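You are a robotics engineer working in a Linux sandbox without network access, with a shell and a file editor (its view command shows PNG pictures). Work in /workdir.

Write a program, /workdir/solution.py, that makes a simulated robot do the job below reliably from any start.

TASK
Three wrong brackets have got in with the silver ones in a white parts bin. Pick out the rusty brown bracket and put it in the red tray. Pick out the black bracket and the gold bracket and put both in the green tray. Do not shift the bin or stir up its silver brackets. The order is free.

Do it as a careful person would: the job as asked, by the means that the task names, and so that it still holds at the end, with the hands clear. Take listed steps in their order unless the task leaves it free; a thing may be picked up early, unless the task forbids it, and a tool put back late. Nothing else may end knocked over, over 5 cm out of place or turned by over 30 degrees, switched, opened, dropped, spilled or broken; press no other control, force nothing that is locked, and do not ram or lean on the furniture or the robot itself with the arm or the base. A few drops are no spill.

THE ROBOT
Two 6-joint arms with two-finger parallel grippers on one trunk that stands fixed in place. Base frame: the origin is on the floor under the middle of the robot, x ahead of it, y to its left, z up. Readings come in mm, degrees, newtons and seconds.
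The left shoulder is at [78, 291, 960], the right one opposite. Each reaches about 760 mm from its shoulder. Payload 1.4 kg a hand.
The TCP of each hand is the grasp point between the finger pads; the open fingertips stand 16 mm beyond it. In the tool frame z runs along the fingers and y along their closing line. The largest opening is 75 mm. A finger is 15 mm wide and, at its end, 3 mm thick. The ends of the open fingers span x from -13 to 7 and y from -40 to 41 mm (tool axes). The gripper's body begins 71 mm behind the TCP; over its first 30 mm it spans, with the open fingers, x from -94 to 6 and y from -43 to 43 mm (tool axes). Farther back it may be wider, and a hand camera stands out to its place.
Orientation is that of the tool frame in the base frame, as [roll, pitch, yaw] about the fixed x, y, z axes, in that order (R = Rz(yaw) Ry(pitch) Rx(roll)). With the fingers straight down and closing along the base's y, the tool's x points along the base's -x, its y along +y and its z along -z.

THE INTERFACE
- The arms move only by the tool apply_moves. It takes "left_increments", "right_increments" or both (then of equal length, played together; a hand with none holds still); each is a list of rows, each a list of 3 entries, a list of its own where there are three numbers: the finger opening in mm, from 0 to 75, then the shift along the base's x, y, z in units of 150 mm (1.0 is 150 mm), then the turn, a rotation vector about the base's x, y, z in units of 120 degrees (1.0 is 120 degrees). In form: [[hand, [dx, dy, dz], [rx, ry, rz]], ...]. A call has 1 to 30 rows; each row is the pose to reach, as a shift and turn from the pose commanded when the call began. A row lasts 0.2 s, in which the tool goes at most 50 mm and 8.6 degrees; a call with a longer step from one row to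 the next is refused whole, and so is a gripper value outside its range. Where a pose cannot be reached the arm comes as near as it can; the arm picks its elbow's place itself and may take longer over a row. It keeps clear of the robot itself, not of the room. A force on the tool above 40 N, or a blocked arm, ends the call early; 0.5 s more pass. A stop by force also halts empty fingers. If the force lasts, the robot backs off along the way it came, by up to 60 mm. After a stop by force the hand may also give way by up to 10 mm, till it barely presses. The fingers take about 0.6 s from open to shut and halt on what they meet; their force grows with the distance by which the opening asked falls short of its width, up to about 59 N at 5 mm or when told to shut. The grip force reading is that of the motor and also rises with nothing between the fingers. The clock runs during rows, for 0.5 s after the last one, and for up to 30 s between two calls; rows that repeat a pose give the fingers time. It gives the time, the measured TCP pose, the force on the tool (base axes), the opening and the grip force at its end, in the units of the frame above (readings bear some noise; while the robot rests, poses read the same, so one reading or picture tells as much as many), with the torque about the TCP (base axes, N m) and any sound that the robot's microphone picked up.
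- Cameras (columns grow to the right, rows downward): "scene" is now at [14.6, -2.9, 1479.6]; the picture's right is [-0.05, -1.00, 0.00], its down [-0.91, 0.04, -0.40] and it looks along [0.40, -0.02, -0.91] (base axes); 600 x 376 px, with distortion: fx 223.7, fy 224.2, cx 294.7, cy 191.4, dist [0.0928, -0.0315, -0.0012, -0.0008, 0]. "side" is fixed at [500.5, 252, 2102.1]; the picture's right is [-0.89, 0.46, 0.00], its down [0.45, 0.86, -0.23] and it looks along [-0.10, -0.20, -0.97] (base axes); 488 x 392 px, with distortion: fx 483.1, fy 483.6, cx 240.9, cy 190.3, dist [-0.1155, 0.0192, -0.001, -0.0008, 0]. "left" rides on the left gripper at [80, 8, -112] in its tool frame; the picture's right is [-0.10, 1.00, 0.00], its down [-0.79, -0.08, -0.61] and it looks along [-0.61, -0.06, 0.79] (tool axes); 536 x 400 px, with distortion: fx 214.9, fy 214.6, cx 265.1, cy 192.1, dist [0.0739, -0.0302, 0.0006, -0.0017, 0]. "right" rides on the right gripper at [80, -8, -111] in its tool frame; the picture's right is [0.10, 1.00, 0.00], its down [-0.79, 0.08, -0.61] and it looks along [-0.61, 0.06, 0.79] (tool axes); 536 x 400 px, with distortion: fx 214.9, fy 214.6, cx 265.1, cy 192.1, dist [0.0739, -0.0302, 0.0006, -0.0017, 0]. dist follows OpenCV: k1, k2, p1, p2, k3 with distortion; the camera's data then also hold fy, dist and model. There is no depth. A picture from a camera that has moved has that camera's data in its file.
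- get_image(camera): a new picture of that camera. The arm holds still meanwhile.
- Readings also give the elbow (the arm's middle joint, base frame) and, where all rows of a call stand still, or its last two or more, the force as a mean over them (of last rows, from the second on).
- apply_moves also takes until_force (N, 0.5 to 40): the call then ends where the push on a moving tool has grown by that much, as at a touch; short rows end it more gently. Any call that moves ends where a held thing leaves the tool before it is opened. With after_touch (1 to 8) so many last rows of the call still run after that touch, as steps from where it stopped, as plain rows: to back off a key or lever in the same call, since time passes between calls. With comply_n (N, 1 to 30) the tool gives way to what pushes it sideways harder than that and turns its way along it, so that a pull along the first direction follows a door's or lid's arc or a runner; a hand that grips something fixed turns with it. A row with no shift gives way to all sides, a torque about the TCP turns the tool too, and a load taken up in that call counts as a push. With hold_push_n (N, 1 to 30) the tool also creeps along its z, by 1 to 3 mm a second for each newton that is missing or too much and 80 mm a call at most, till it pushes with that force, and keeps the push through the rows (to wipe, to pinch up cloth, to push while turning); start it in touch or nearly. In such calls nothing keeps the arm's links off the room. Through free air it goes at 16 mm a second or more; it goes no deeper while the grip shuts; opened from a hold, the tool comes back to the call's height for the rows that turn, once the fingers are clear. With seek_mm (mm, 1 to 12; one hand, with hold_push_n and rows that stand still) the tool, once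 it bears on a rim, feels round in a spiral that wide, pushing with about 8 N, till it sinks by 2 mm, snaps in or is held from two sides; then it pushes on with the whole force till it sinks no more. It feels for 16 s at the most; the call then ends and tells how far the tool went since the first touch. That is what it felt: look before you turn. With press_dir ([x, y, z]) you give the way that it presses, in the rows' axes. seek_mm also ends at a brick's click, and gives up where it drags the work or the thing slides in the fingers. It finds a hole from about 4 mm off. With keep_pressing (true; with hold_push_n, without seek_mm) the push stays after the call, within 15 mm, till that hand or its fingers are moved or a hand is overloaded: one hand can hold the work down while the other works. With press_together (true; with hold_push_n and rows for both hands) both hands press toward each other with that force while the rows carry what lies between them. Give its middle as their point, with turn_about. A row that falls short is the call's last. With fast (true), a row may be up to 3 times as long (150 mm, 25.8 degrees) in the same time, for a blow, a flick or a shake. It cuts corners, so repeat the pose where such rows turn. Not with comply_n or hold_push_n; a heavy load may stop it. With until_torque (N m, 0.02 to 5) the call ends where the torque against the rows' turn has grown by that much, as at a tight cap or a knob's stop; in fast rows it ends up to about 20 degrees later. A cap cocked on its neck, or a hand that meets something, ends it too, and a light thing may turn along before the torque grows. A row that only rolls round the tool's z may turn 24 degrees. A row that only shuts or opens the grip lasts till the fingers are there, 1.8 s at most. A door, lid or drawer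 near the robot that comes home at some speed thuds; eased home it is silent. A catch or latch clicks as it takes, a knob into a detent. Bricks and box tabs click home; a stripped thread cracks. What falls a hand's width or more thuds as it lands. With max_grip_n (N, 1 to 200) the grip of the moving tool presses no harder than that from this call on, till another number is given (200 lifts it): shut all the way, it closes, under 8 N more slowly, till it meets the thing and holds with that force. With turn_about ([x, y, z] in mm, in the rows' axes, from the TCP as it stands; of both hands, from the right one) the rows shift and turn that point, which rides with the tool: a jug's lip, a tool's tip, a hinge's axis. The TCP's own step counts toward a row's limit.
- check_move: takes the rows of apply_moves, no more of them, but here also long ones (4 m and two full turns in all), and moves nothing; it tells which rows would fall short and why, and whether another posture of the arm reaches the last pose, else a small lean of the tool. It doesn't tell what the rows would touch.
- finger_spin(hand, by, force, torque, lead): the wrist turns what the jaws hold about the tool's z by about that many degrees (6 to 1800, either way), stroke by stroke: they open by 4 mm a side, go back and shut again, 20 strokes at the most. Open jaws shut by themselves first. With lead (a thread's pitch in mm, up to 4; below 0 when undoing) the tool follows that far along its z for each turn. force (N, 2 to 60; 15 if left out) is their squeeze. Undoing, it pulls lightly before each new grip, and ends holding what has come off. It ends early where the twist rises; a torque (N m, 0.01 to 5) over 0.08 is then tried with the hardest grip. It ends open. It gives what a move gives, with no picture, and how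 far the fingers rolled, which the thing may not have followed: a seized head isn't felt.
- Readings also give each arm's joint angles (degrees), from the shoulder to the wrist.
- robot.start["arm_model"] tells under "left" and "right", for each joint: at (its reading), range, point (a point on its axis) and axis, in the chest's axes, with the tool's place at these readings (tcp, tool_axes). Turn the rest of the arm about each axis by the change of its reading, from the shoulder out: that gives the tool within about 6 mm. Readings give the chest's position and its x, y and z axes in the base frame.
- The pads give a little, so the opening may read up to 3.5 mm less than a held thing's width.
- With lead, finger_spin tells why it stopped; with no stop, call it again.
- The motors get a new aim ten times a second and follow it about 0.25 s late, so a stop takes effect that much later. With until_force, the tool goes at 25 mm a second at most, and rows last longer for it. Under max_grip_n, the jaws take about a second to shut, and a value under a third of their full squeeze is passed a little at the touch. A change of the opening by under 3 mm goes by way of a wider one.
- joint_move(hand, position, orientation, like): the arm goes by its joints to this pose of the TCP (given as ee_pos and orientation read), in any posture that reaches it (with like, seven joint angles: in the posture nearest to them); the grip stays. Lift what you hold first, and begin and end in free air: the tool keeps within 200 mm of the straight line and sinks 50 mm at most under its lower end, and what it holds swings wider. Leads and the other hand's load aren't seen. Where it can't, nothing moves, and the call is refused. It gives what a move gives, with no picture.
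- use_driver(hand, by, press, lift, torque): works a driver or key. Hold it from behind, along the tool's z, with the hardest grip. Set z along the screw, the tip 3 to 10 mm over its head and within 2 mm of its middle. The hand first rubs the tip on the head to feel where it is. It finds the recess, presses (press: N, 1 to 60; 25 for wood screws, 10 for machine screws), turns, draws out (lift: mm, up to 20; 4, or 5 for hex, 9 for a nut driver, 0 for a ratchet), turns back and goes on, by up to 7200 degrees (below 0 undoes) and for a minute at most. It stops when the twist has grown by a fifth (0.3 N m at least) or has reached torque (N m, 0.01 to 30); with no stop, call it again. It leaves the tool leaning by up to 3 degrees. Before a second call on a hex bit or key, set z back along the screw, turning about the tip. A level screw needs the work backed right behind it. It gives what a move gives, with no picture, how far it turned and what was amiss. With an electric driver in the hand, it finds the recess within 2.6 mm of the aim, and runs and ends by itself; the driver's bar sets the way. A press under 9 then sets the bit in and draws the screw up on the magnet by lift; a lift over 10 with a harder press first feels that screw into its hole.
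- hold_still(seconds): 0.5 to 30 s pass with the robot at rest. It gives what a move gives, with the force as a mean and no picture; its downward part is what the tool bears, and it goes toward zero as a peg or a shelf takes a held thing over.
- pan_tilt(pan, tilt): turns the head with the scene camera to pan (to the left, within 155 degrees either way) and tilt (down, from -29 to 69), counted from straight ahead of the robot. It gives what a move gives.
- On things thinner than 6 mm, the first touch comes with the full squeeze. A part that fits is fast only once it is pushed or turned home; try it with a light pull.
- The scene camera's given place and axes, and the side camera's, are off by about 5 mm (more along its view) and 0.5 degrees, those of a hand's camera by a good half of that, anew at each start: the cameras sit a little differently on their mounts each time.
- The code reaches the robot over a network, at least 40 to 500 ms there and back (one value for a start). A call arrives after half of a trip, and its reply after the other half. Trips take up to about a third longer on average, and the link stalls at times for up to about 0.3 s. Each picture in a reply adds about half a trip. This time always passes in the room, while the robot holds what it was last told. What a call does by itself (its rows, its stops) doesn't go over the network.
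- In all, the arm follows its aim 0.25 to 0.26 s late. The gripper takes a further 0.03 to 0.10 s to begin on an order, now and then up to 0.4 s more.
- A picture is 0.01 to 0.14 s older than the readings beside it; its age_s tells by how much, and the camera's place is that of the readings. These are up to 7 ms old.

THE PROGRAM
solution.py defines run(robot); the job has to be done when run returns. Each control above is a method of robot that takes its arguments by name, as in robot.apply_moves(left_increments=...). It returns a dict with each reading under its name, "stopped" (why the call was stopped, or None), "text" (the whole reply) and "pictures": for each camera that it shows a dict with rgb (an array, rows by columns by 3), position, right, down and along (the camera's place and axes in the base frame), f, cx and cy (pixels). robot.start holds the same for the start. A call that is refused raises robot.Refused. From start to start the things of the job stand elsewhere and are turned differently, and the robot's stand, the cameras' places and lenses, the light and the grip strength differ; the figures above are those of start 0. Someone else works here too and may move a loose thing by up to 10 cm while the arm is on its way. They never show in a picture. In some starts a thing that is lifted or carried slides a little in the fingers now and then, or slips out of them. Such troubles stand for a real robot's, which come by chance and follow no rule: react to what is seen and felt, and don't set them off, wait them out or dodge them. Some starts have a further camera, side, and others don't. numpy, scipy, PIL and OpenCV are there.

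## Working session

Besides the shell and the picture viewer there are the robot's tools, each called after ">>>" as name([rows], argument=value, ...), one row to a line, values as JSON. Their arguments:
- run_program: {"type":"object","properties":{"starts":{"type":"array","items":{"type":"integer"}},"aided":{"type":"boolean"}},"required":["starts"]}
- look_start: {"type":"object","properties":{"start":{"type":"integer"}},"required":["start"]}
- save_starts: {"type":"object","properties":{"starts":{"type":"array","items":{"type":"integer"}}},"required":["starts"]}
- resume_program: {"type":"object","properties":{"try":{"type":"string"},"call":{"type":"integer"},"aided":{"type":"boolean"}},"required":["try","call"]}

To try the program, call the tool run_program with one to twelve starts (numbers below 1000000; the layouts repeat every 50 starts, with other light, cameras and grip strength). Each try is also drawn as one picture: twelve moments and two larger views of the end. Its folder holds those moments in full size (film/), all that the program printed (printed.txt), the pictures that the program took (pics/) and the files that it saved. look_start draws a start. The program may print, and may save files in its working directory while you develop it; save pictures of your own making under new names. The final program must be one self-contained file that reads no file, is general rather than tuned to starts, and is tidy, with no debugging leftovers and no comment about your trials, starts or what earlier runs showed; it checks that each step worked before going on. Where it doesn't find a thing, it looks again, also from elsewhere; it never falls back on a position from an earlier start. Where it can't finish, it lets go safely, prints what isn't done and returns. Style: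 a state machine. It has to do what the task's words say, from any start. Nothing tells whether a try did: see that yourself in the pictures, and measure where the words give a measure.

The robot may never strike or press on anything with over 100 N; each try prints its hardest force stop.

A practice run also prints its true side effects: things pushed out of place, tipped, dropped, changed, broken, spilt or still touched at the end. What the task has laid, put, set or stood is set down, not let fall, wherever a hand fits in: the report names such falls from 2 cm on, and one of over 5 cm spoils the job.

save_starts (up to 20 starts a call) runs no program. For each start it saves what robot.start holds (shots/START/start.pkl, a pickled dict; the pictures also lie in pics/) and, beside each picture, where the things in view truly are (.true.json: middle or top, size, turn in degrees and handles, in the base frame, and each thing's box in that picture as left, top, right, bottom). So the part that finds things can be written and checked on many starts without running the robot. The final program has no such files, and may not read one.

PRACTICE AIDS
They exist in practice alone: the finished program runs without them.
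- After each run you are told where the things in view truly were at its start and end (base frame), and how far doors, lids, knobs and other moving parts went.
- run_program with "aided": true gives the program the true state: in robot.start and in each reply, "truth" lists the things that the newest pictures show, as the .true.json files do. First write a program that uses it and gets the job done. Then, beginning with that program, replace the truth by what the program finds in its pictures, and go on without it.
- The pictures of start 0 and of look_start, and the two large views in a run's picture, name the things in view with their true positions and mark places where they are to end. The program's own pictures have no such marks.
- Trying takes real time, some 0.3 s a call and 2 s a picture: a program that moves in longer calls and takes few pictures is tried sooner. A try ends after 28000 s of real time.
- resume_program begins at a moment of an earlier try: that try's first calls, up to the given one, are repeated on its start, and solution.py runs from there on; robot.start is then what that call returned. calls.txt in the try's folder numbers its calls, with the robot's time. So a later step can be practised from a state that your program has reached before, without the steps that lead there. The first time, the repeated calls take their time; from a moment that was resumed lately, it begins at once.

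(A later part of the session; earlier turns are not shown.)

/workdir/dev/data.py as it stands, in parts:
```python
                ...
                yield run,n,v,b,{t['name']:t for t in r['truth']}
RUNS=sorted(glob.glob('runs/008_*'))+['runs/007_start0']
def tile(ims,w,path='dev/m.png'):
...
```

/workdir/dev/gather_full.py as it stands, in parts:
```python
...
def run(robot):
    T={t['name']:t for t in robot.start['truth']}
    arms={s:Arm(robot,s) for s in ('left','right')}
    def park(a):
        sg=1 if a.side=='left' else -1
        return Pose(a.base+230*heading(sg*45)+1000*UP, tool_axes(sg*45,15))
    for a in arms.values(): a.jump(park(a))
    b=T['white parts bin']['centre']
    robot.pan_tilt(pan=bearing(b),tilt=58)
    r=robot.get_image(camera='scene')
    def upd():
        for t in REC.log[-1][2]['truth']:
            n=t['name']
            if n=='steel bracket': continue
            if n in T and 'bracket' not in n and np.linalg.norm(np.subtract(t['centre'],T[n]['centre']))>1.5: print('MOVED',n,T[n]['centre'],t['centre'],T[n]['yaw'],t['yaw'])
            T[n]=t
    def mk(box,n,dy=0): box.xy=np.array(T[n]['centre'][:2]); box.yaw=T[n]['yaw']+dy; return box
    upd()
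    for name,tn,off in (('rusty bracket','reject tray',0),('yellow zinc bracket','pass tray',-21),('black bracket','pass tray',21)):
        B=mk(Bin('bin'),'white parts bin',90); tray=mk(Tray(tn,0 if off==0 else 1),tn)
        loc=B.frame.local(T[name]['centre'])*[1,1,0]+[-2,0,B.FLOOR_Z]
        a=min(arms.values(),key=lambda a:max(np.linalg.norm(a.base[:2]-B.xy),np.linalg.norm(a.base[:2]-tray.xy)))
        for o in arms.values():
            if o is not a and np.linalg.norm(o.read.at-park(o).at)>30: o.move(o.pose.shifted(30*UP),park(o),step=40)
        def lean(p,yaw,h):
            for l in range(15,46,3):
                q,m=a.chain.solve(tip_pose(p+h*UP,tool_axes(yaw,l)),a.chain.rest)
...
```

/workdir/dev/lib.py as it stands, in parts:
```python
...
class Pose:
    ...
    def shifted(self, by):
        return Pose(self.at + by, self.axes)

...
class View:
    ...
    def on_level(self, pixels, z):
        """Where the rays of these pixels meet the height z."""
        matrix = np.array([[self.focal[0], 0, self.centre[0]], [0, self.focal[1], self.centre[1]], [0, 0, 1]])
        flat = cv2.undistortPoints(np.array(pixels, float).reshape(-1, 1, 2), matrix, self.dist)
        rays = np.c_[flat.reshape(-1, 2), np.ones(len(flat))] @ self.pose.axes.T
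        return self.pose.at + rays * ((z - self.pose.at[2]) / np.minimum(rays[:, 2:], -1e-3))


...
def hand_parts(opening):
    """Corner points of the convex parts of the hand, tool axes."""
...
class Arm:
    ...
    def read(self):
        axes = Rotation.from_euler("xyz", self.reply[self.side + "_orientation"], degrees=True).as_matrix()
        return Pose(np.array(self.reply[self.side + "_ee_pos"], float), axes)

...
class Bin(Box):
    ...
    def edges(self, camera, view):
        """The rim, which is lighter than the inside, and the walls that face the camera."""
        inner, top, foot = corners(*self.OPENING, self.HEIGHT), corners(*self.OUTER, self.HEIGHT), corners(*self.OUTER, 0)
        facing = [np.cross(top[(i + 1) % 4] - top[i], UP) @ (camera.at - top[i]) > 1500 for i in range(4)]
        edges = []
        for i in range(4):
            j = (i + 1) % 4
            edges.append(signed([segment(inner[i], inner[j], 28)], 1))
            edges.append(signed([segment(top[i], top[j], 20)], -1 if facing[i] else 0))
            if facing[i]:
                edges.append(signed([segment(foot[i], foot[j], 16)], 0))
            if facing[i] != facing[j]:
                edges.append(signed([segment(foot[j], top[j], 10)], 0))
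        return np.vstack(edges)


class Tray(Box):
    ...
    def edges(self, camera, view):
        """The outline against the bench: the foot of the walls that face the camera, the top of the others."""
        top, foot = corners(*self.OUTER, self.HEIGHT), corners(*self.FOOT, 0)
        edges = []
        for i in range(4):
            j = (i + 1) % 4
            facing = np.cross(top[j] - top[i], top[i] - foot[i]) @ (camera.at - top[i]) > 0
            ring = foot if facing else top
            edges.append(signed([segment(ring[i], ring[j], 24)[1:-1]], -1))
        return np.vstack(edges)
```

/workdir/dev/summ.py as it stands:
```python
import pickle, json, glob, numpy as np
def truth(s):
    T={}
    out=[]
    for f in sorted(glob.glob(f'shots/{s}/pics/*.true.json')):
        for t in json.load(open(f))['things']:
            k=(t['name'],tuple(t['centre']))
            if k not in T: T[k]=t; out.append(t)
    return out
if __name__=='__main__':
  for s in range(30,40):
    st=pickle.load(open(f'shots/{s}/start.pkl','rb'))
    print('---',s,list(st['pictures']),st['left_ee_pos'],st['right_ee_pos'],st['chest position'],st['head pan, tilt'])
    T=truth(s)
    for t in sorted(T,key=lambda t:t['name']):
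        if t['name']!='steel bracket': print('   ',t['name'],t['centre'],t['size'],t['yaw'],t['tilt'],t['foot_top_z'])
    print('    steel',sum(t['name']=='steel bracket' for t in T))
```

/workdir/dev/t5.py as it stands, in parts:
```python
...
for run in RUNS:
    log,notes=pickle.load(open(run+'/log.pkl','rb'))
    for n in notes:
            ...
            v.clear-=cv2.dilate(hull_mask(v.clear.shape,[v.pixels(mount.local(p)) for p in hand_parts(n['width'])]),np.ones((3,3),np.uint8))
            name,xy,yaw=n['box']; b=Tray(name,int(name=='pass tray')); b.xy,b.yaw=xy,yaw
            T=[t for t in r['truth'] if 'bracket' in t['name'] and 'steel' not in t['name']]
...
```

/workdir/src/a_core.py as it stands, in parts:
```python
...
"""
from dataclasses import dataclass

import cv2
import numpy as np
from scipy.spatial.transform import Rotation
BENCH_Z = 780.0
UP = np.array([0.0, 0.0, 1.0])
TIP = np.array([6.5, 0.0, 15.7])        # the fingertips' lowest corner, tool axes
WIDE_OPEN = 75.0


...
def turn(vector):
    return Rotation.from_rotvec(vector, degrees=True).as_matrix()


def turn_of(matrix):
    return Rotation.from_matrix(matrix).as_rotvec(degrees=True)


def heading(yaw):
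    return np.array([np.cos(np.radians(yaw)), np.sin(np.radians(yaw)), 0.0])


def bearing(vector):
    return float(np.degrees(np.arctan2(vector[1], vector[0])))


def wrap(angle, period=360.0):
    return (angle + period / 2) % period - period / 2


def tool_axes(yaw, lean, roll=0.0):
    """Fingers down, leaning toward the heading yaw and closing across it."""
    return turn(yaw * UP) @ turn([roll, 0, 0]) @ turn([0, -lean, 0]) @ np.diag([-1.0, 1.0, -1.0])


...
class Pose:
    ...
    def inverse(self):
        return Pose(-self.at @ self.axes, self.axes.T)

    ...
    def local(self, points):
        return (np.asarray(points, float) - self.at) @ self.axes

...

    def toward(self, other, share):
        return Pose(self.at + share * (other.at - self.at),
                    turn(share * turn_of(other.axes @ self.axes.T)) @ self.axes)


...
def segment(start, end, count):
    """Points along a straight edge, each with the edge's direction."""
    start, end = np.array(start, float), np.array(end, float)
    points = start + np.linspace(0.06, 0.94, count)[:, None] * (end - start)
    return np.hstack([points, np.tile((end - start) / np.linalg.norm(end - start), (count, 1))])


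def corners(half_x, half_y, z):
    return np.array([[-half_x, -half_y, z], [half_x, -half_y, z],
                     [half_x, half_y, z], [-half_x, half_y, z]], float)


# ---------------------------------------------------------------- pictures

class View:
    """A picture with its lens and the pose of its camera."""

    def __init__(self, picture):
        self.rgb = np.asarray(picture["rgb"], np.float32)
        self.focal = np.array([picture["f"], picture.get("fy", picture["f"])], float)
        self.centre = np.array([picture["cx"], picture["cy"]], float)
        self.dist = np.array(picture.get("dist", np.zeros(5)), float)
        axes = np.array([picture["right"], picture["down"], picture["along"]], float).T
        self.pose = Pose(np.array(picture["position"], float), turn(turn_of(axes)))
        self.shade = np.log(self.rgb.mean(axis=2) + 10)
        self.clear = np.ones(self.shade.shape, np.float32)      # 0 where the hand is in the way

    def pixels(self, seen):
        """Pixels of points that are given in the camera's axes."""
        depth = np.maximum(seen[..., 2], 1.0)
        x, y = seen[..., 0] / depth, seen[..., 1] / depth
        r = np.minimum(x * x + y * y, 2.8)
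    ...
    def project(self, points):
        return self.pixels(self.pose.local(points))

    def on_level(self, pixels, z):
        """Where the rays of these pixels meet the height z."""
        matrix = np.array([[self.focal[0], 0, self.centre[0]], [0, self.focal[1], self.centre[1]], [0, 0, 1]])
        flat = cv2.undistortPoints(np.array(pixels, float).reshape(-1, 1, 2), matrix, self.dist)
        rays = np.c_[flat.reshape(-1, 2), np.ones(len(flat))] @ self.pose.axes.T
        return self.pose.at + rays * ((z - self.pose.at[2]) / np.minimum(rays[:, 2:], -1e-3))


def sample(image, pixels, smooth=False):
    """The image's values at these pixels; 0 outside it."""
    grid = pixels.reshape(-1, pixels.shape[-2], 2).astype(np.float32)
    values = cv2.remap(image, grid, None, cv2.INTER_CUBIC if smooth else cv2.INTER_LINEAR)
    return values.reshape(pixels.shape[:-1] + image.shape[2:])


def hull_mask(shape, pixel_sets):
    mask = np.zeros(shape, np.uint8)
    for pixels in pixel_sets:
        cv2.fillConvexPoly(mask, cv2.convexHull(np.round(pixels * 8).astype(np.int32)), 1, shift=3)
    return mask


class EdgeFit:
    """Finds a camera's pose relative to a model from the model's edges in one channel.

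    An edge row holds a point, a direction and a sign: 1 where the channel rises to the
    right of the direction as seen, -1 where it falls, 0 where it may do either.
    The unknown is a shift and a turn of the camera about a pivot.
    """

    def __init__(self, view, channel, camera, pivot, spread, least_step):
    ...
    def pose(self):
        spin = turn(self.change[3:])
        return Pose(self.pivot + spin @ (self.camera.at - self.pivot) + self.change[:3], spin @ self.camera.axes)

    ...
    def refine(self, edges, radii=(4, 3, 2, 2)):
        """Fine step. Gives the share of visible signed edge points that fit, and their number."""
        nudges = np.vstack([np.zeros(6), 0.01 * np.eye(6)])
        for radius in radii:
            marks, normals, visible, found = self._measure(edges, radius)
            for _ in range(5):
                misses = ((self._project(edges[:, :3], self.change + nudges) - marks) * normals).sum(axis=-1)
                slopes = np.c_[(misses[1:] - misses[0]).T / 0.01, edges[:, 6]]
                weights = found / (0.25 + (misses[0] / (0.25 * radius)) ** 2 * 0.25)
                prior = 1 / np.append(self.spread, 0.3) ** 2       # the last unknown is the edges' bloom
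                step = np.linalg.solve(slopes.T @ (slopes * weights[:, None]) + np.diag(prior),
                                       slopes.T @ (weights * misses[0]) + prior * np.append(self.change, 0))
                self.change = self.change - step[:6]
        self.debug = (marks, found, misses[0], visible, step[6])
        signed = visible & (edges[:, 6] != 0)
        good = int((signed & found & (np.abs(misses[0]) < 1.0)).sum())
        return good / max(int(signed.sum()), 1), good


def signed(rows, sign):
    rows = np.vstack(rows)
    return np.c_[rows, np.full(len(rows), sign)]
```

```bash
cd /workdir; cp -r src src_old; python - <<'E'
s=open('src/a_core.py').read()
s=s.replace('''from dataclasses import dataclass
''','''from dataclasses import dataclass
from enum import Enum, auto
from itertools import product
''')
s=s.replace('''TIP = np.array([6.5, 0.0, 15.7])        # the fingertips' lowest corner, tool axes
WIDE_OPEN = 75.0
''','''TIP = np.array([6.5, 0.0, 15.7])        # the fingertips' lowest corner, tool axes
WIDE_OPEN = 75.0
''')
s=s.replace('''def tool_axes(''','''def ramp(value, zero, one):
    return np.clip((value - zero) / (one - zero), 0, 1)


def tool_axes(''')
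s=s.replace('''    def toward(self, other, share):
        return Pose(self.at + share * (other.at - self.at),
                    turn(share * turn_of(other.axes @ self.axes.T)) @ self.axes)
''','''    def toward(self, other, share, about):
        """The pose on the way to another one, along an arc round the upright through about."""
        swing = wrap(bearing(other.at - about) - bearing(self.at - about))
        back, on = turn(-swing * UP), turn(share * swing * UP)
        return Pose(about + on @ ((1 - share) * (self.at - about) + share * back @ (other.at - about)),
                    on @ turn(share * turn_of(back @ other.axes @ self.axes.T)) @ self.axes)
''')
s=s.replace('''

# ---------------------------------------------------------------- pictures
''','''

def ring(half_x, half_y, z, count):
    """Points round a level rectangle, count to a side."""
    ends = corners(half_x, half_y, z)
    return np.vstack([segment(ends[i - 1], ends[i], count)[:, :3] for i in range(4)])


def grid(xs, ys, zs):
    return np.array(list(product(xs, ys, zs)), float)


# ---------------------------------------------------------------- pictures
''')
s=s.replace('''        self.shade = np.log(self.rgb.mean(axis=2) + 10)
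''','''        self.shade = np.log(self.rgb.mean(axis=2) + 10)
        logs = np.log(self.rgb + 4)
        tints = logs[..., :2] - logs[..., 1:]
        tints -= np.median(tints[self.shade >= np.median(self.shade)], axis=0)      # takes out the colour cast
        self.red_over_green, self.green_over_blue = tints[..., 0], tints[..., 1]
        self.grey = ramp(np.abs(tints).max(axis=2), 0.35, 0.2)
''')
s=s.replace('''        return self.pose.at + rays * ((z - self.pose.at[2]) / np.minimum(rays[:, 2:], -1e-3))
''','''        return self.pose.at + rays * ((z - self.pose.at[2]) / np.minimum(rays[:, 2:], -1e-3))

    def covered_by(self, *point_sets):
        """The pixels within the hulls of these sets of points, as 1 among 0."""
        mask = np.zeros(self.shade.shape, np.uint8)
        for points in point_sets:
            if self.pose.local(points)[:, 2].min() > 5:
                cv2.fillConvexPoly(mask, cv2.convexHull(np.round(self.project(points) * 8).astype(np.int32)), 1, shift=3)
        return mask
''')
a=s.index('def hull_mask'); b=s.index('class EdgeFit')
s=s[:a]+'''def weighed(inside, outside):
    """A pattern: points where a thing's evidence should be high, and where low."""
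    return np.vstack([np.c_[inside, np.full(len(inside), 0.5 / len(inside))],
                      np.c_[outside, np.full(len(outside), -0.5 / len(outside))]])


def pattern_values(view, image, frame, pattern, places):
    """The image's values at a pattern's points, for each place (x, y, yaw) on the frame."""
    cos, sin = np.cos(np.radians(places[:, 2:])), np.sin(np.radians(places[:, 2:]))
    x, y, z = pattern[:, :3].T
    points = np.stack(np.broadcast_arrays(places[:, :1] + cos * x - sin * y, places[:, 1:2] + sin * x + cos * y, z), -1)
    return sample(image, view.pixels((frame.inverse() @ view.pose).local(points)))


def match(view, evidence, frame, pattern, places, stride):
    """Breeds places (x, y, yaw) till the pattern lies best on the evidence, which runs from -1 to 1.

    stride is how far off, in mm, the nearest of the given places may be. Gives the score and the place.
    """
    rng = np.random.default_rng(0)
    arm = np.sqrt(np.mean(pattern[:, 0] ** 2 + pattern[:, 1] ** 2))
    pixel = np.median(np.linalg.norm(frame.place(places * [1, 1, 0]) - view.pose.at, axis=1)) / view.focal[0]
    for step in stride * np.array([1.0, 0.7, 0.45, 0.25, 0.12, 0.06]):
        soft = cv2.GaussianBlur(evidence.astype(np.float32), (0, 0), max(0.5 * step / pixel, 0.6))
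        scores = pattern_values(view, soft, frame, pattern, places) @ pattern[:, 3]
        best = places[np.argsort(-scores)[:60]]
        places = np.vstack([best, np.repeat(best, 15, axis=0)
                            + rng.normal(size=(15 * len(best), 3)) * 0.6 * step * [1, 1, np.degrees(1 / arm)]])
    return float(scores.max()), best[0]


'''+s[b:]
s=s.replace("        self.debug = (marks, found, misses[0], visible, step[6])\n","")
open('src/a_core.py','w').write(s)
E
cat > src/c_box.py <<'E'


# ---------------------------------------------------------------- the bin, the trays and the bench

class Support:
    """What a bracket can lie on. Its own axes have their origin on the bench."""

    FLOOR_Z = 0.0
    BLACK_IS_DARKER_BY = -0.35      # than the floor, at least; its sheen can outdo a shaded floor

    def __init__(self, name):
        self.name = name
        self.xy = None
        self.yaw = 0.0

    @property
    def frame(self):
        return Pose(np.array([*self.xy, BENCH_Z]), turn(self.yaw * UP))


class Bench(Support):
    BLACK_IS_DARKER_BY = 0.8

    def __init__(self, boxes):
        super().__init__("bench")
        self.xy, self.boxes = np.zeros(2), boxes

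    def window(self, view):
        """The pixels that show the bench round about the camera's line of sight."""
        ahead = view.pose.at + 120 * heading(bearing(view.pose.axes[:, 2] + view.pose.axes[:, 1]))
        tiles = [corners(20, 20, BENCH_Z) + ahead * [1, 1, 0] + shift
                 for shift in grid(range(-160, 161, 40), range(-160, 161, 40), [0])]
        solids = [box.frame.place(np.vstack([corners(*np.add(box.OUTER, 2), z) for z in (0, box.HEIGHT + 1)]))
                  for box in self.boxes if box.xy is not None]
        return view.covered_by(*tiles) * (1 - view.covered_by(*solids))


class Box(Support):
    """An open box that stands on the bench. Its sizes are half sizes."""

    def window(self, view):
        """The pixels that show the inside."""
        return view.covered_by(self.frame.place(corners(*np.subtract(self.OPENING, 1), self.HEIGHT)))

    def clearance(self, points):
        """The least distance of the points from the walls; below 0 where one is in a wall."""
        points = self.frame.local(points)
        across, z = np.abs(points[:, :2]), points[:, 2:]
        hollow = np.add(self.FLOOR, ramp(z, self.FLOOR_Z, self.HEIGHT) * np.subtract(self.OPENING, self.FLOOR))
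        return np.c_[across - self.OUTER, z - self.HEIGHT, (hollow - across).min(axis=1)].max(axis=1).min()

    def guesses(self, view, spots):
        """Likely places (score, x, y, yaw) of the box near these spots on the bench, the best first."""
        evidence = self.evidence(view) * view.clear
        bench = Pose(BENCH_Z * UP, np.eye(3))
        middles = bench.place(np.c_[spots, np.full(len(spots), (self.FLOOR_Z + self.HEIGHT) / 2)])
        hint = sample(cv2.GaussianBlur(evidence * self.MIDDLE, (0, 0), 3), view.project(middles)[None])[0]
        spots = spots[(hint > 0) & (view.pose.local(middles)[:, 2] > 50)]
        guesses = []
        while len(spots) and len(guesses) < 3:
            places = np.array([(*spot, yaw) for spot in spots[::len(spots) // 4000 + 1] for yaw in self.YAWS])
            score, place = match(view, evidence, bench, self.PATTERN, places, SPOT_STEP)
            if score < self.LEAST_SCORE:
                break
            guesses.append((score, *place))
            spots = spots[np.linalg.norm(spots - place[:2], axis=1) > 70]
        return sorted(guesses, reverse=True)


class Bin(Box):
    OUTER, OPENING, FLOOR = (60.0, 63.5), (54.5, 58.0), (41.0, 45.0)
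    HEIGHT, FLOOR_Z = 66.0, 40.0
    PATTERN = weighed(ring(58, 61, 66, 9), np.vstack([ring(49, 52, 66, 7), ring(25, 25, 50, 3)]))
    MIDDLE, YAWS, LEAST_SCORE = -1, range(0, 90, 15), 0.3
    LEAST_STEP = 0.04

    def evidence(self, view):
        """The rim is lighter than what is round it, the inside darker, and neither has a colour."""
        blur = 25 * view.focal[0] / (view.pose.at[2] - BENCH_Z - self.HEIGHT)
        return np.tanh((view.shade - cv2.blur(view.shade, (int(3 * blur) | 1,) * 2)) / 0.25) * view.grey

    def channel(self, view):
        return view.shade

    def edges(self, camera):
        """The rim, which is lighter than the inside, and the walls that face the camera."""
        inner = corners(*self.OPENING, self.HEIGHT)
        top, foot = corners(*self.OUTER, self.HEIGHT), corners(*self.OUTER, 0)
        facing = [np.cross(top[(i + 1) % 4] - top[i], UP) @ (camera.at - top[i]) > 1500 for i in range(4)]
        edges = []
        for i in range(4):
            j = (i + 1) % 4
            edges.append(signed([segment(inner[i], inner[j], 28)], 1))
            edges.append(signed([segment(top[i], top[j], 20)], -1 if facing[i] else 0))
            if facing[i]:
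                edges.append(signed([segment(foot[i], foot[j], 16)], 0))
            if facing[i] != facing[j]:
                edges.append(signed([segment(foot[j], top[j], 10)], 0))
        return np.vstack(edges)


class Tray(Box):
    OUTER, OPENING, FLOOR, FOOT = (52.5, 37.5), (49.5, 34.5), (48.0, 33.0), (51.0, 36.0)
    HEIGHT, FLOOR_Z = 28.0, 3.8
    PATTERN = weighed(np.vstack([ring(48, 33, 26, 6), ring(46, 31, 6, 4), ring(20, 12, 4, 2)]),
                      np.vstack([ring(60, 45, 28, 6), ring(59, 44, 0, 6)]))
    MIDDLE, YAWS, LEAST_SCORE = 1, range(0, 180, 30), 0.3
    LEAST_STEP = 0.06

    def __init__(self, colour):
        super().__init__(colour + " tray")
        self.red = colour == "red"

    def evidence(self, view):
        redness, yellowness = view.red_over_green, view.green_over_blue
        tint = np.minimum(redness, redness + yellowness) if self.red else np.minimum(-redness, yellowness)
        return 2 * ramp(tint, 0.15, 0.35) - 1

    def channel(self, view):
        """The darkness in a band that the tray swallows."""
        return -view.rgb[..., 1 if self.red else 0] / 100

    def edges(self, camera):
        """The outline against the bench: the foot of the walls that face the camera, the top of the others."""
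        top, foot = corners(*self.OUTER, self.HEIGHT), corners(*self.FOOT, 0)
        edges = []
        for i in range(4):
            j = (i + 1) % 4
            facing = np.cross(top[j] - top[i], top[i] - foot[i]) @ (camera.at - top[i]) > 0
            outline = foot if facing else top
            edges.append(signed([segment(outline[i], outline[j], 24)[1:-1]], -1))
        return np.vstack(edges)
E
sed -i 's/^WIDE_OPEN = 75.0/WIDE_OPEN = 75.0\nSPOT_STEP = 10                          # the grid on which boxes are sought/' src/a_core.py
cat > dev/t7.py <<'E'
import pickle,sys,glob,time
exec(open('src/a_core.py').read()+open('src/c_box.py').read())
sys.path.insert(0,'dev')
from summ import truth
np.set_printoptions(suppress=True,precision=1,linewidth=200)
sp=grid(range(-100,800,10),range(-900,900,10),[0])[:,:2]
d=np.minimum(np.linalg.norm(sp-[60,300],axis=1),np.linalg.norm(sp-[60,-300],axis=1)); sp=sp[(d<700)&(d>150)&(np.linalg.norm(sp,axis=1)>250)]
print(len(sp))
def test(tag,pic,T):
    v=View(pic); s=tag
    for b,n in ((Bin('bin'),'white parts bin'),(Tray('red'),'reject tray'),(Tray('green'),'pass tray')):
        t0=time.time(); g=b.guesses(v,sp); t=T.get(n)
        s+=' |%s %.1fs'%(b.name[:3],time.time()-t0)
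        for q in g:
            e=np.linalg.norm(np.subtract(q[1:3],t['centre'][:2])) if t else 999
            s+=' %.2f'%q[0]+('(%d,%d)'%(e,wrap(q[3]-t['yaw'],90 if b.name=='bin' else 180)) if e<50 else '[%d,%d]'%q[1:3])
    print(s)
if __name__=='__main__':
  for run in sorted(glob.glob('runs/008_*')):
    log,notes=pickle.load(open(run+'/log.pkl','rb'))
    T={t['name']:t for t in truth(int(run[14:]))}
    test(run[14:],log[4][2]['pictures']['scene'],T)
    if 'side' in log[0][2]['pictures']: test('  side',log[0][2]['pictures']['side'],T)
E
python dev/t7.py
```

```text
11641
1 |bin 1.2s 0.54(5,0) 0.48[578,462] 0.42[634,-351] |red 0.1s 0.74(8,-3) |gre 0.1s 0.75(11,-1)
  side |bin 1.2s 0.62(4,0) 0.38[267,-6] 0.36[690,-341] |red 0.1s 0.87(6,0) |gre 0.1s 0.65(4,0)
10 |bin 1.3s 0.57(6,0) 0.52[684,428] 0.38[684,500] |red 0.1s 0.70(3,0) |gre 0.1s 0.66(6,1)
  side |bin 1.0s 0.59(7,0) 0.52[712,422] 0.39[713,493] |red 0.1s 0.97(8,0) |gre 0.1s 0.71(3,1)
15 |bin 1.3s 0.57(2,0) 0.50[625,465] 0.38[681,-347] |red 0.1s 0.78(3,0) |gre 0.1s 0.64(8,0)
  side |bin 0.8s 0.64(3,0) 0.39[718,-337] |red 0.1s 0.92(1,0) |gre 0.1s 0.71(4,0)
2 |bin 1.1s 0.54(10,0) 0.48[641,380] 0.41[682,-429] |red 0.1s 0.72(10,2) |gre 0.1s 0.73(9,0)
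  side |bin 0.8s 0.64(2,0) 0.54[681,370] 0.41[682,453] |red 0.1s 0.98(3,0) |gre 0.1s
27 |bin 1.1s 0.56(10,0) 0.49[619,469] 0.37[618,534] |red 0.1s 0.73(12,0) |gre 0.1s 0.76(10,0)
  side |bin 0.8s 0.65(5,0) 0.35[264,186] 0.35[309,-80] |red 0.1s 0.97(7,0) |gre 0.1s 0.56(2,0)
28 |bin 0.9s 0.59(1,0) 0.41[713,169] 0.34[440,721] |red 0.1s 0.78(5,0) |gre 0.0s
  side |bin 0.9s 0.47[9,569] 0.44(1,0) 0.38[751,166] |red 0.1s 0.85(0,0) |gre 0.1s 0.66(1,4)
3 |bin 0.9s 0.56(8,0) 0.50[581,458] 0.42[623,-355] |red 0.1s 0.84(10,0) |gre 0.1s 0.69(14,2)
  side |bin 0.6s 0.60(7,0) 0.47[620,475] 0.41[246,458] |red 0.1s 0.61(8,-1) |gre 0.1s
39 |bin 1.1s 0.56(5,0) 0.49[710,-127] 0.32[373,57] |red 0.1s 0.64(4,0) |gre 0.1s 0.75(6,0)
  side |bin 0.6s 0.51[748,-129] 0.43(7,1) 0.42[348,-471] |red 0.1s |gre 0.1s 0.87(8,0)
5 |bin 1.3s 0.56(6,1) 0.48[682,464] 0.39[721,-387] |red 0.1s 0.70(7,3) |gre 0.1s 0.58(5,0)
  side |bin 0.8s 0.66(9,0) 0.46[245,-39] 0.37[299,-60] |red 0.1s 0.90(10,-2) |gre 0.1s 0.78(9,0)
8 |bin 1.1s 0.54(6,1) 0.48[680,412] 0.44[513,-834] |red 0.1s 0.78(2,1) |gre 0.1s 0.72(9,-2)
  side |bin 0.8s 0.63(3,0) 0.40[768,-408] |red 0.1s 0.95(4,0) |gre 0.1s 0.75(3,0)
```

```bash
cd /workdir; python - <<'E'
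s=open('src/c_box.py').read()
a=s.index('        """The rim is lighter than what is round it'); b=s.index('    def channel(self, view):\n        return view.shade')
s=s[:a]+'''        """The rim is lighter than what is round it, the inside darker but not black, and neither has a colour."""
        patch = (int(75 * view.focal[0] / (view.pose.at[2] - BENCH_Z - self.HEIGHT)) | 1,) * 2
        lightest = cv2.dilate(view.shade, np.ones(patch, np.uint8))
        relief = np.tanh((view.shade - cv2.blur(view.shade, patch)) / 0.25)
        return relief * view.grey * ramp(lightest - view.shade, 1.9, 1.4)

'''+s[b:]
open('src/c_box.py','w').write(s)
E
python dev/t7.py | cut -d'|' -f1,2
cat > dev/t8.py <<'E'
exec(open('dev/t7.py').read().split("if __name__")[0])
for s in range(0,40,2):
    st=pickle.load(open(f'shots/{s}/start.pkl','rb'))
    T={t['name']:t for t in truth(s)}
    test(str(s),st['pictures']['scene'],T)
E
python dev/t8.py
```

```text
11641
1 |bin 0.8s 0.52(5,0) 0.44[578,464] 0.37[416,849] 
  side |bin 1.2s 0.61(4,0) 0.37[267,-7] 
10 |bin 0.9s 0.55(6,0) 0.50[684,428] 0.37[685,501] 
  side |bin 1.0s 0.58(7,0) 0.47[713,465] 0.31[342,299] 
15 |bin 1.1s 0.55(2,0) 0.50[625,465] 0.37[625,531] 
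  side |bin 0.5s 0.63(3,0) 
2 |bin 0.9s 0.52(10,0) 0.48[642,419] 0.33[94,584] 
  side |bin 0.7s 0.63(2,0) 0.54[681,370] 0.40[682,452] 
27 |bin 1.0s 0.54(10,0) 0.48[618,503] 0.32[395,851] 
  side |bin 0.7s 0.65(5,0) 0.37[263,185] 0.33[309,-112] 
28 |bin 0.7s 0.57(1,0) 0.32[147,774] 
  side |bin 0.6s 0.33[170,654] 
3 |bin 0.9s 0.54(8,0) 0.50[581,458] 0.39[581,521] 
  side |bin 0.7s 0.58(7,0) 0.46[620,474] 0.39[246,458] 
39 |bin 1.0s 0.55(5,0) 0.48[710,-128] 
  side |bin 0.5s 0.49[748,-128] 0.42(6,0) 0.37[348,-471] 
5 |bin 1.2s 0.54(6,0) 0.48[682,464] 0.36[505,-829] 
  side |bin 0.7s 0.65(9,0) 0.38[246,-39] 0.35[731,415] 
8 |bin 1.1s 0.51(5,0) 0.47[679,413] 0.42[513,-834] 
  side |bin 0.5s 0.62(3,0) 
11641
0 |bin 0.8s 0.43(7,-1) 0.42[586,454] 0.36[222,-253] |red 0.1s |gre 0.1s 0.72(2,-1)
2 |bin 1.1s 0.50(11,0) 0.32[535,-165] 0.30[176,-510] |red 0.1s 0.37(11,-57) |gre 0.0s
4 |bin 1.0s 0.39[579,423] 0.35(5,12) 0.33[381,-808] |red 0.0s |gre 0.1s 0.81(4,0)
6 |bin 1.0s 0.36(10,4) 0.35[230,-245] 0.30[228,222] |red 0.1s |gre 0.0s
8 |bin 1.2s 0.42(9,0) 0.34[362,833] |red 0.1s 0.31[481,-274] |gre 0.1s
10 |bin 1.1s 0.36(14,-4) 0.32[297,-408] 0.32[171,-489] |red 0.1s 0.41(41,67) |gre 0.1s
12 |bin 1.2s 0.53(17,-1) 0.32[588,485] 0.31[460,-54] |red 0.1s |gre 0.1s 0.41(15,4)
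14 |bin 0.9s 0.35(12,-2) 0.35[372,739] 0.32[546,278] |red 0.1s 0.42(3,88) |gre 0.1s
16 |bin 0.8s 0.58(5,1) |red 0.1s |gre 0.1s 0.59(5,-2)
18 |bin 1.2s 0.42(9,0) 0.34[225,-528] 0.33[179,513] |red 0.1s 0.71(7,2) |gre 0.0s
20 |bin 1.0s 0.36(7,0) 0.35[583,425] 0.30[221,-257] |red 0.1s 0.55(3,0) |gre 0.1s
22 |bin 0.7s 0.52(15,0) 0.50[545,435] 0.36[230,-524] |red 0.1s 0.54(17,2) |gre 0.1s 0.75(13,0)
24 |bin 0.8s 0.37(7,0) 0.34[225,-264] 0.34[587,417] |red 0.1s |gre 0.1s 0.67(3,0)
26 |bin 1.2s 0.59(2,0) 0.42[589,458] 0.37[221,-217] |red 0.1s 0.79(1,-1) |gre 0.1s 0.48(9,-1)
28 |bin 1.1s 0.52(2,1) 0.38[166,846] |red 0.1s 0.76(6,0) |gre 0.0s
30 |bin 0.8s 0.34[217,-255] 0.33[219,269] 0.32[264,-512] |red 0.1s 0.65(7,-1) |gre 0.1s 0.38(5,-4)
32 |bin 1.2s 0.52(17,0) 0.39[600,366] |red 0.1s 0.72(14,0) |gre 0.1s 0.33(17,-3)
34 |bin 1.1s 0.53(9,0) 0.42[418,-371] |red 0.1s 0.45(9,2) |gre 0.1s
36 |bin 1.4s 0.35(30,-1) 0.35[365,-186] 0.34[230,-190] |red 0.1s 0.60(9,-2) |gre 0.0s
38 |bin 1.2s 0.42(7,-1) 0.37[229,-547] 0.30[449,767] |red 0.1s 0.40(6,-11) |gre 0.0s
```

```bash
cd /workdir; cat > src/d_bracket.py <<'E'


# ---------------------------------------------------------------- the brackets

def bracket_pattern(axes):
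    """A bracket, 34 by 14 by 9 and bent like a Z, as it rests on a floor after being turned by axes."""
    def flats(us, vs):
        points = grid(us, vs, [0])
        points[:, 2] = np.where(points[:, 0] > 0, 4.2, -3.2)
        return points

    lengths = [-15.5, -12, -6, -2, 2, 6, 12, 15.5]
    inside = np.vstack([flats(lengths, [-5.6, 5.6]), flats([-15.5, -2, 2, 15.5], [-2, 2]), grid([0], [-5.6, 0, 5.6], [0])])
    outside = np.vstack([flats(lengths, [-9, 9]), flats([-19.5, 19.5], [-5, -2, 2, 5])])
    inside, outside = inside @ axes.T, outside @ axes.T
    lift = (1.3 - inside[:, 2].min()) * UP
    return weighed(inside + lift, outside + lift)


@dataclass
class Sighting:
    """Where a bracket lies, in the axes of its support."""
    score: float
    support: Support
    xy: np.ndarray
    yaw: float

    @property
    def floor(self):
        return self.support.frame.place([*self.xy, self.support.FLOOR_Z])

    @property
    def heading(self):
        return self.support.yaw + self.yaw


class Bracket:
    RESTS = [(bracket_pattern(np.eye(3)), 1.0), (bracket_pattern(turn([0, 24, 0])), 0.96),     # pattern, weight
             (bracket_pattern(turn([90, 0, 0])), 0.9), (bracket_pattern(turn([-90, 0, 0])), 0.9)]
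    LEAST_SCORE = 0.5

    def __init__(self, colour, tray):
        self.colour, self.tray = colour, tray
        self.seen = None
        self.done = False

    def evidence(self, view, window, support):
        """How much each pixel looks like this bracket, from 0 to 1."""
        red, yellow = view.red_over_green, view.green_over_blue
        if self.colour == "gold":
            return ramp(yellow, 0.2, 0.35) * ramp(red, -0.35, -0.15) * ramp(yellow - 1.6 * red, -0.05, 0.15)
        if self.colour == "rusty":
            return ramp(red, 0.15, 0.3) * ramp(yellow - 1.6 * red, 0.1, -0.1) * ramp(yellow - 0.2 * red, 0.0, 0.15)
        darker = np.median(view.shade[window > 0]) - view.shade
        bluer = np.median(yellow[window > 0]) - yellow
        return view.grey * ramp(darker - support.BLACK_IS_DARKER_BY, -0.1, 0.1) * ramp(darker + 7 * bluer, 0.25, 0.7)

    def sight(self, view, support):
        """The best match for this bracket on a support, or None."""
        window = support.window(view) * view.clear
        if window.sum() < 300:
            return None
        evidence = (2 * self.evidence(view, window, support) - 1) * window
        pixels = np.argwhere(cv2.GaussianBlur(evidence, (0, 0), 1.5) > 0.2)[:, ::-1]
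        if len(pixels) < 20:
            return None
        rng = np.random.default_rng(0)
        floor = support.frame.shifted(support.FLOOR_Z * UP)
        spots = floor.local(view.on_level(pixels[rng.integers(len(pixels), size=4000)], floor.at[2] + 5))
        places = np.c_[spots[:, :2], rng.uniform(-180, 180, len(spots))]
        matches = [(*match(view, evidence, floor, pattern, places, 4.0), pattern, weight) for pattern, weight in self.RESTS]
        score, place, pattern, _ = max(matches, key=lambda m: m[0] * m[3])
        shown = pattern_values(view, window, floor, pattern, place[None])[0] @ np.abs(pattern[:, 3])
        score /= max(shown, 0.45)
        self.dbg = (shown, [round(m[0], 2) for m in matches])
        return Sighting(score, support, place[:2], place[2]) if score > self.LEAST_SCORE else None
E
cat > dev/data.py <<'E'
import pickle,sys,glob,time
exec(''.join(open(f).read() for f in sorted(glob.glob('src/[a-d]_*.py'))))
np.set_printoptions(suppress=True,precision=1,linewidth=200)
def views(runs,tags):
    for run in runs:
        log,notes=pickle.load(open(run+'/log.pkl','rb'))
        for n in notes:
            if n['tag'] in tags and n.get('ok',True):
                r=log[n['i']][2]; v=View(r['pictures'][n['side']])
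                tool=Pose(*n['pose']); mount=Pose(*n['mount']); v.pose=tool@mount
                v.clear-=cv2.dilate(v.covered_by(*map(tool.place,hand_parts(n['width']))),np.ones((3,3),np.uint8))
                name,xy,yaw=n['box']
                b=Bin('bin') if name=='bin' else Tray('green' if name=='pass tray' else 'red')
                b.xy,b.yaw=xy,yaw
                yield run,n,v,b,{t['name']:t for t in r['truth']}
RUNS=sorted(glob.glob('runs/008_*'))+['runs/007_start0']
NAMES={'rusty':'rusty bracket','gold':'yellow zinc bracket','black':'black bracket'}
def tile(ims,w,path='dev/m.png'):
    ims=list(ims)
    while len(ims)%w: ims.append(ims[0]*0)
    cv2.imwrite(path,np.vstack([np.hstack(ims[i:i+w]) for i in range(0,len(ims),w)]))
E
cat > dev/t9.py <<'E'
from data import *
Bracket.LEAST_SCORE=0.0
res={}
for run,n,v,b,T in views(RUNS,sys.argv[1].split(',')):
    bt=T.get('white parts bin' if b.name=='bin' else 'pass tray' if b.name[0]=='g' else 'reject tray')
    if not bt: continue
    F=Pose(np.array([*bt['centre'][:2],780]),turn((bt['yaw']+(90 if b.name=='bin' else 0))*UP))
    for c in NAMES:
        k=Bracket(c,None); s=k.sight(v,b); t=T.get(NAMES[c])
        loc=F.local(t['centre']) if t else None
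        there=t and abs(loc[0])<55 and abs(loc[1])<55 and loc[2]<50
        if there:
            e=(s.xy-loc[:2],wrap(s.yaw+F.axes[1,0]*0+bearing(F.axes[:,0])-t['yaw'],180)) if s else (np.array([99,99]),0)
            res.setdefault((c,n['tag']),[]).append((s.score if s else 0,*e[0],e[1]))
            if not s or s.score<0.6 or np.abs(e[0]).max()>2.5 or abs(e[1])>6: print('  ',run[14:],n['i'],n['tag'],c,s and round(s.score,2),e[0],round(e[1]),s and k.dbg)
        else: res.setdefault((c,'absent'),[]).append((s.score if s else 0,0,0,0))
for k,r in sorted(res.items()):
    r=np.array(r); print(k,len(r),'score min %.2f med %.2f max %.2f'%(r[:,0].min(),np.median(r[:,0]),r[:,0].max()),'err med',np.median(r[:,1:],0),'absmax',np.abs(r[:,1:]).max(0))
E
time python dev/t9.py calib,hover
```

```text
   1 6 calib rusty 0.8 [6.8 0. ] 1 (np.float64(1.0), [0.8, 0.76, 0.37, 0.37])
   1 6 calib black 0.68 [ 8.8 -0.3] -1 (np.float64(0.9329427083333334), [0.64, 0.66, 0.38, 0.36])
   1 10 hover rusty 0.8 [7.6 0.3] 1 (np.float64(1.0), [0.8, 0.76, 0.36, 0.37])
   1 10 hover gold 0.62 [2.5 0.2] -8 (np.float64(0.9166666666666666), [0.57, 0.58, 0.43, 0.44])
   1 10 hover black 0.71 [ 9.3 -0.8] 0 (np.float64(0.9166666666666667), [0.65, 0.66, 0.37, 0.38])
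   1 63 hover black 0.79 [ 4.9 -0.4] -3 (np.float64(1.0), [0.79, 0.76, 0.37, 0.34])
   10 6 calib rusty 0.89 [ 7.3 -0.1] 0 (np.float64(0.9916178385416667), [0.88, 0.77, 0.36, 0.37])
   10 6 calib black 0.77 [11.9 -1.1] -3 (np.float64(0.9166666666666666), [0.67, 0.71, 0.37, 0.38])
   10 10 hover rusty 0.93 [11.7  0.1] 2 (np.float64(0.9192708333333333), [0.86, 0.73, 0.38, 0.38])
   10 10 hover gold 0.6 [18.2 -2.3] -20 (np.float64(1.0), [0.6, 0.55, 0.43, 0.47])
   10 10 hover black 0.68 [19.6 -1.7] -6 (np.float64(1.0), [0.68, 0.61, 0.41, 0.42])
   10 38 hover gold 0.69 [ 9.7 -0.6] -3 (np.float64(1.0), [0.69, 0.66, 0.4, 0.39])
   10 38 hover black 0.6 [ 8.6 -2. ] 18 (np.float64(1.0), [0.6, 0.59, 0.47, 0.44])
   15 10 hover rusty 0.83 [5.2 0.1] -4 (np.float64(1.0), [0.83, 0.85, 0.37, 0.37])
   2 10 hover rusty 0.81 [4.8 0.1] 3 (np.float64(1.0), [0.81, 0.83, 0.36, 0.35])
   2 38 hover gold 0.71 [ 9.7 -0.4] -2 (np.float64(1.0), [0.71, 0.69, 0.4, 0.4])
   2 38 hover black 0.55 [ 8.7 -1.3] 16 (np.float64(1.0), [0.55, 0.53, 0.46, 0.4])
   2 61 hover black 0.77 [ 6.6 -0.5] -7 (np.float64(1.0), [0.77, 0.73, 0.36, 0.36])
   2 63 hover black 0.79 [ 5.8 -0.1] -3 (np.float64(1.0), [0.79, 0.76, 0.38, 0.34])
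   27 6 calib rusty 0.89 [7.6 0.5] 4 (np.float64(0.9798177083333334), [0.88, 0.76, 0.38, 0.39])
   27 6 calib gold 0.87 [ 2.5 -0.1] -2 (np.float64(0.7222222222222222), [0.63, 0.63, 0.39, 0.42])
   27 6 calib black 0.56 [13.5 -1. ] -7 (np.float64(0.9166666666666666), [0.49, 0.52, 0.44, 0.45])
   27 10 hover rusty 0.94 [10.7  0.4] 1 (np.float64(0.9166666666666666), [0.87, 0.77, 0.35, 0.37])
   27 10 hover gold 0.59 [16.9 -0.7] -26 (np.float64(1.0), [0.59, 0.56, 0.42, 0.42])
   27 10 hover black 0.62 [18.6 -1.4] -5 (np.float64(1.0), [0.62, 0.6, 0.38, 0.39])
   27 61 hover black 0.82 [ 4.8 -0.4] 1 (np.float64(1.0), [0.82, 0.8, 0.37, 0.34])
   28 56 hover black 0.75 [ 5.4 -0.4] -1 (np.float64(1.0), [0.75, 0.76, 0.36, 0.35])
   3 6 calib rusty 0.8 [ 7. -0.] 2 (np.float64(1.0), [0.8, 0.75, 0.37, 0.37])
   3 6 calib gold 0.82 [ 2.7 -0.4] -1 (np.float64(0.7997685185185186), [0.65, 0.65, 0.44, 0.45])
   3 6 calib black 0.71 [ 9.2 -0.4] 1 (np.float64(0.9265950520833334), [0.66, 0.68, 0.4, 0.41])
   3 10 hover rusty 0.83 [6.  0.2] 1 (np.float64(0.9954427083333334), [0.83, 0.76, 0.36, 0.37])
   3 10 hover gold 0.6 [4.9 0.5] -4 (np.float64(0.9346720377604166), [0.56, 0.57, 0.4, 0.42])
   3 10 hover black 0.79 [10.8 -0.7] -3 (np.float64(0.9166666666666666), [0.67, 0.72, 0.38, 0.37])
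   3 61 hover black 0.8 [ 5.9 -0.5] -4 (np.float64(1.0), [0.8, 0.78, 0.38, 0.35])
   39 10 hover rusty 0.82 [ 4.  -0.7] 3 (np.float64(1.0), [0.82, 0.85, 0.35, 0.36])
   39 56 hover black 0.75 [ 4.8 -1.2] 4 (np.float64(1.0), [0.75, 0.76, 0.34, 0.35])
   5 6 calib rusty 0.91 [ 8.4 -0.4] 1 (np.float64(0.9867553710937499), [0.89, 0.75, 0.38, 0.36])
   5 6 calib gold 0.58 [5.8 0.6] -7 (np.float64(0.9166666666666666), [0.53, 0.52, 0.42, 0.4])
   5 6 calib black 0.58 [20.5 -1.9] -9 (np.float64(1.0), [0.58, 0.6, 0.38, 0.43])
   5 10 hover rusty 0.93 [10.7  0.1] 3 (np.float64(0.9484456380208333), [0.88, 0.76, 0.36, 0.36])
   5 10 hover gold 0.55 [17.4 -0.5] -25 (np.float64(1.0), [0.55, 0.52, 0.39, 0.42])
   5 10 hover black 0.65 [10.4 -1. ] -5 (np.float64(0.9422200520833333), [0.62, 0.59, 0.38, 0.38])
   5 38 hover gold 0.66 [10.2 -0.5] -1 (np.float64(1.0), [0.66, 0.62, 0.4, 0.4])
   5 38 hover black 0.59 [ 5.2 -0.7] 6 (np.float64(0.9329427083333334), [0.51, 0.55, 0.36, 0.37])
   5 63 hover black 0.78 [ 3.5 -0.5] -3 (np.float64(0.9874064127604166), [0.77, 0.75, 0.35, 0.35])
   8 6 calib rusty 0.89 [ 7.8 -0. ] 3 (np.float64(0.9739786783854166), [0.87, 0.75, 0.36, 0.37])
   8 6 calib gold 0.6 [11.5 -1.4] -10 (np.float64(1.0), [0.6, 0.61, 0.43, 0.43])
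   8 6 calib black 0.54 [19.2 -1. ] -5 (np.float64(1.0), [0.54, 0.52, 0.43, 0.53])
   8 10 hover rusty 0.93 [11.9  0.2] 2 (np.float64(0.9192301432291666), [0.86, 0.73, 0.41, 0.4])
   8 10 hover gold 0.59 [18.3 -2.2] -18 (np.float64(1.0), [0.59, 0.54, 0.44, 0.45])
   8 10 hover black 0.62 [20.4 -1.8] -6 (np.float64(1.0), [0.62, 0.56, 0.39, 0.4])
   8 36 calib black 0.65 [ 7.5 -2.1] 15 (np.float64(1.0), [0.65, 0.57, 0.44, 0.4])
   8 40 hover gold 0.68 [ 9.7 -0.5] -1 (np.float64(1.0), [0.68, 0.67, 0.39, 0.41])
   8 40 hover black 0.55 [ 6.8 -1.8] 16 (np.float64(1.0), [0.55, 0.51, 0.39, 0.39])
   8 63 hover black 0.79 [ 7.2 -0.6] 2 (np.float64(1.0), [0.79, 0.73, 0.38, 0.36])
   0 10 hover rusty 0.82 [5.2 0. ] 4 (np.float64(1.0), [0.82, 0.83, 0.36, 0.36])
   0 61 hover black 0.8 [ 5.5 -0.5] -6 (np.float64(1.0), [0.8, 0.82, 0.37, 0.33])
('black', 'calib') 18 score min 0.54 med 0.77 max 0.90 err med [ 1.1 -0.5 -0.5] absmax [20.5  2.1 14.8]
('black', 'hover') 36 score min 0.55 med 0.77 max 0.91 err med [ 4.8 -0.6 -1.1] absmax [20.4  2.  17.8]
('gold', 'absent') 13 score min 0.00 med 0.00 max 0.53 err med [0. 0. 0.] absmax [0. 0. 0.]
('gold', 'calib') 18 score min 0.58 med 0.84 max 0.89 err med [ 1.4 -0.4 -0.8] absmax [11.5  1.4 10.5]
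('gold', 'hover') 23 score min 0.55 med 0.83 max 0.92 err med [ 1.9 -0.5 -1. ] absmax [18.3  2.3 25.9]
('rusty', 'absent') 32 score min 0.00 med 0.00 max 0.00 err med [0. 0. 0.] absmax [0 0 0]
('rusty', 'calib') 11 score min 0.80 med 0.91 max 0.97 err med [ 6.8 -0.   0. ] absmax [8.4 0.7 3.6]
('rusty', 'hover') 11 score min 0.80 med 0.83 max 0.94 err med [6.  0.1 2. ] absmax [11.9  0.7  4.1]
real	0m43.928s
user	0m40.984s
sys	0m3.275s
```

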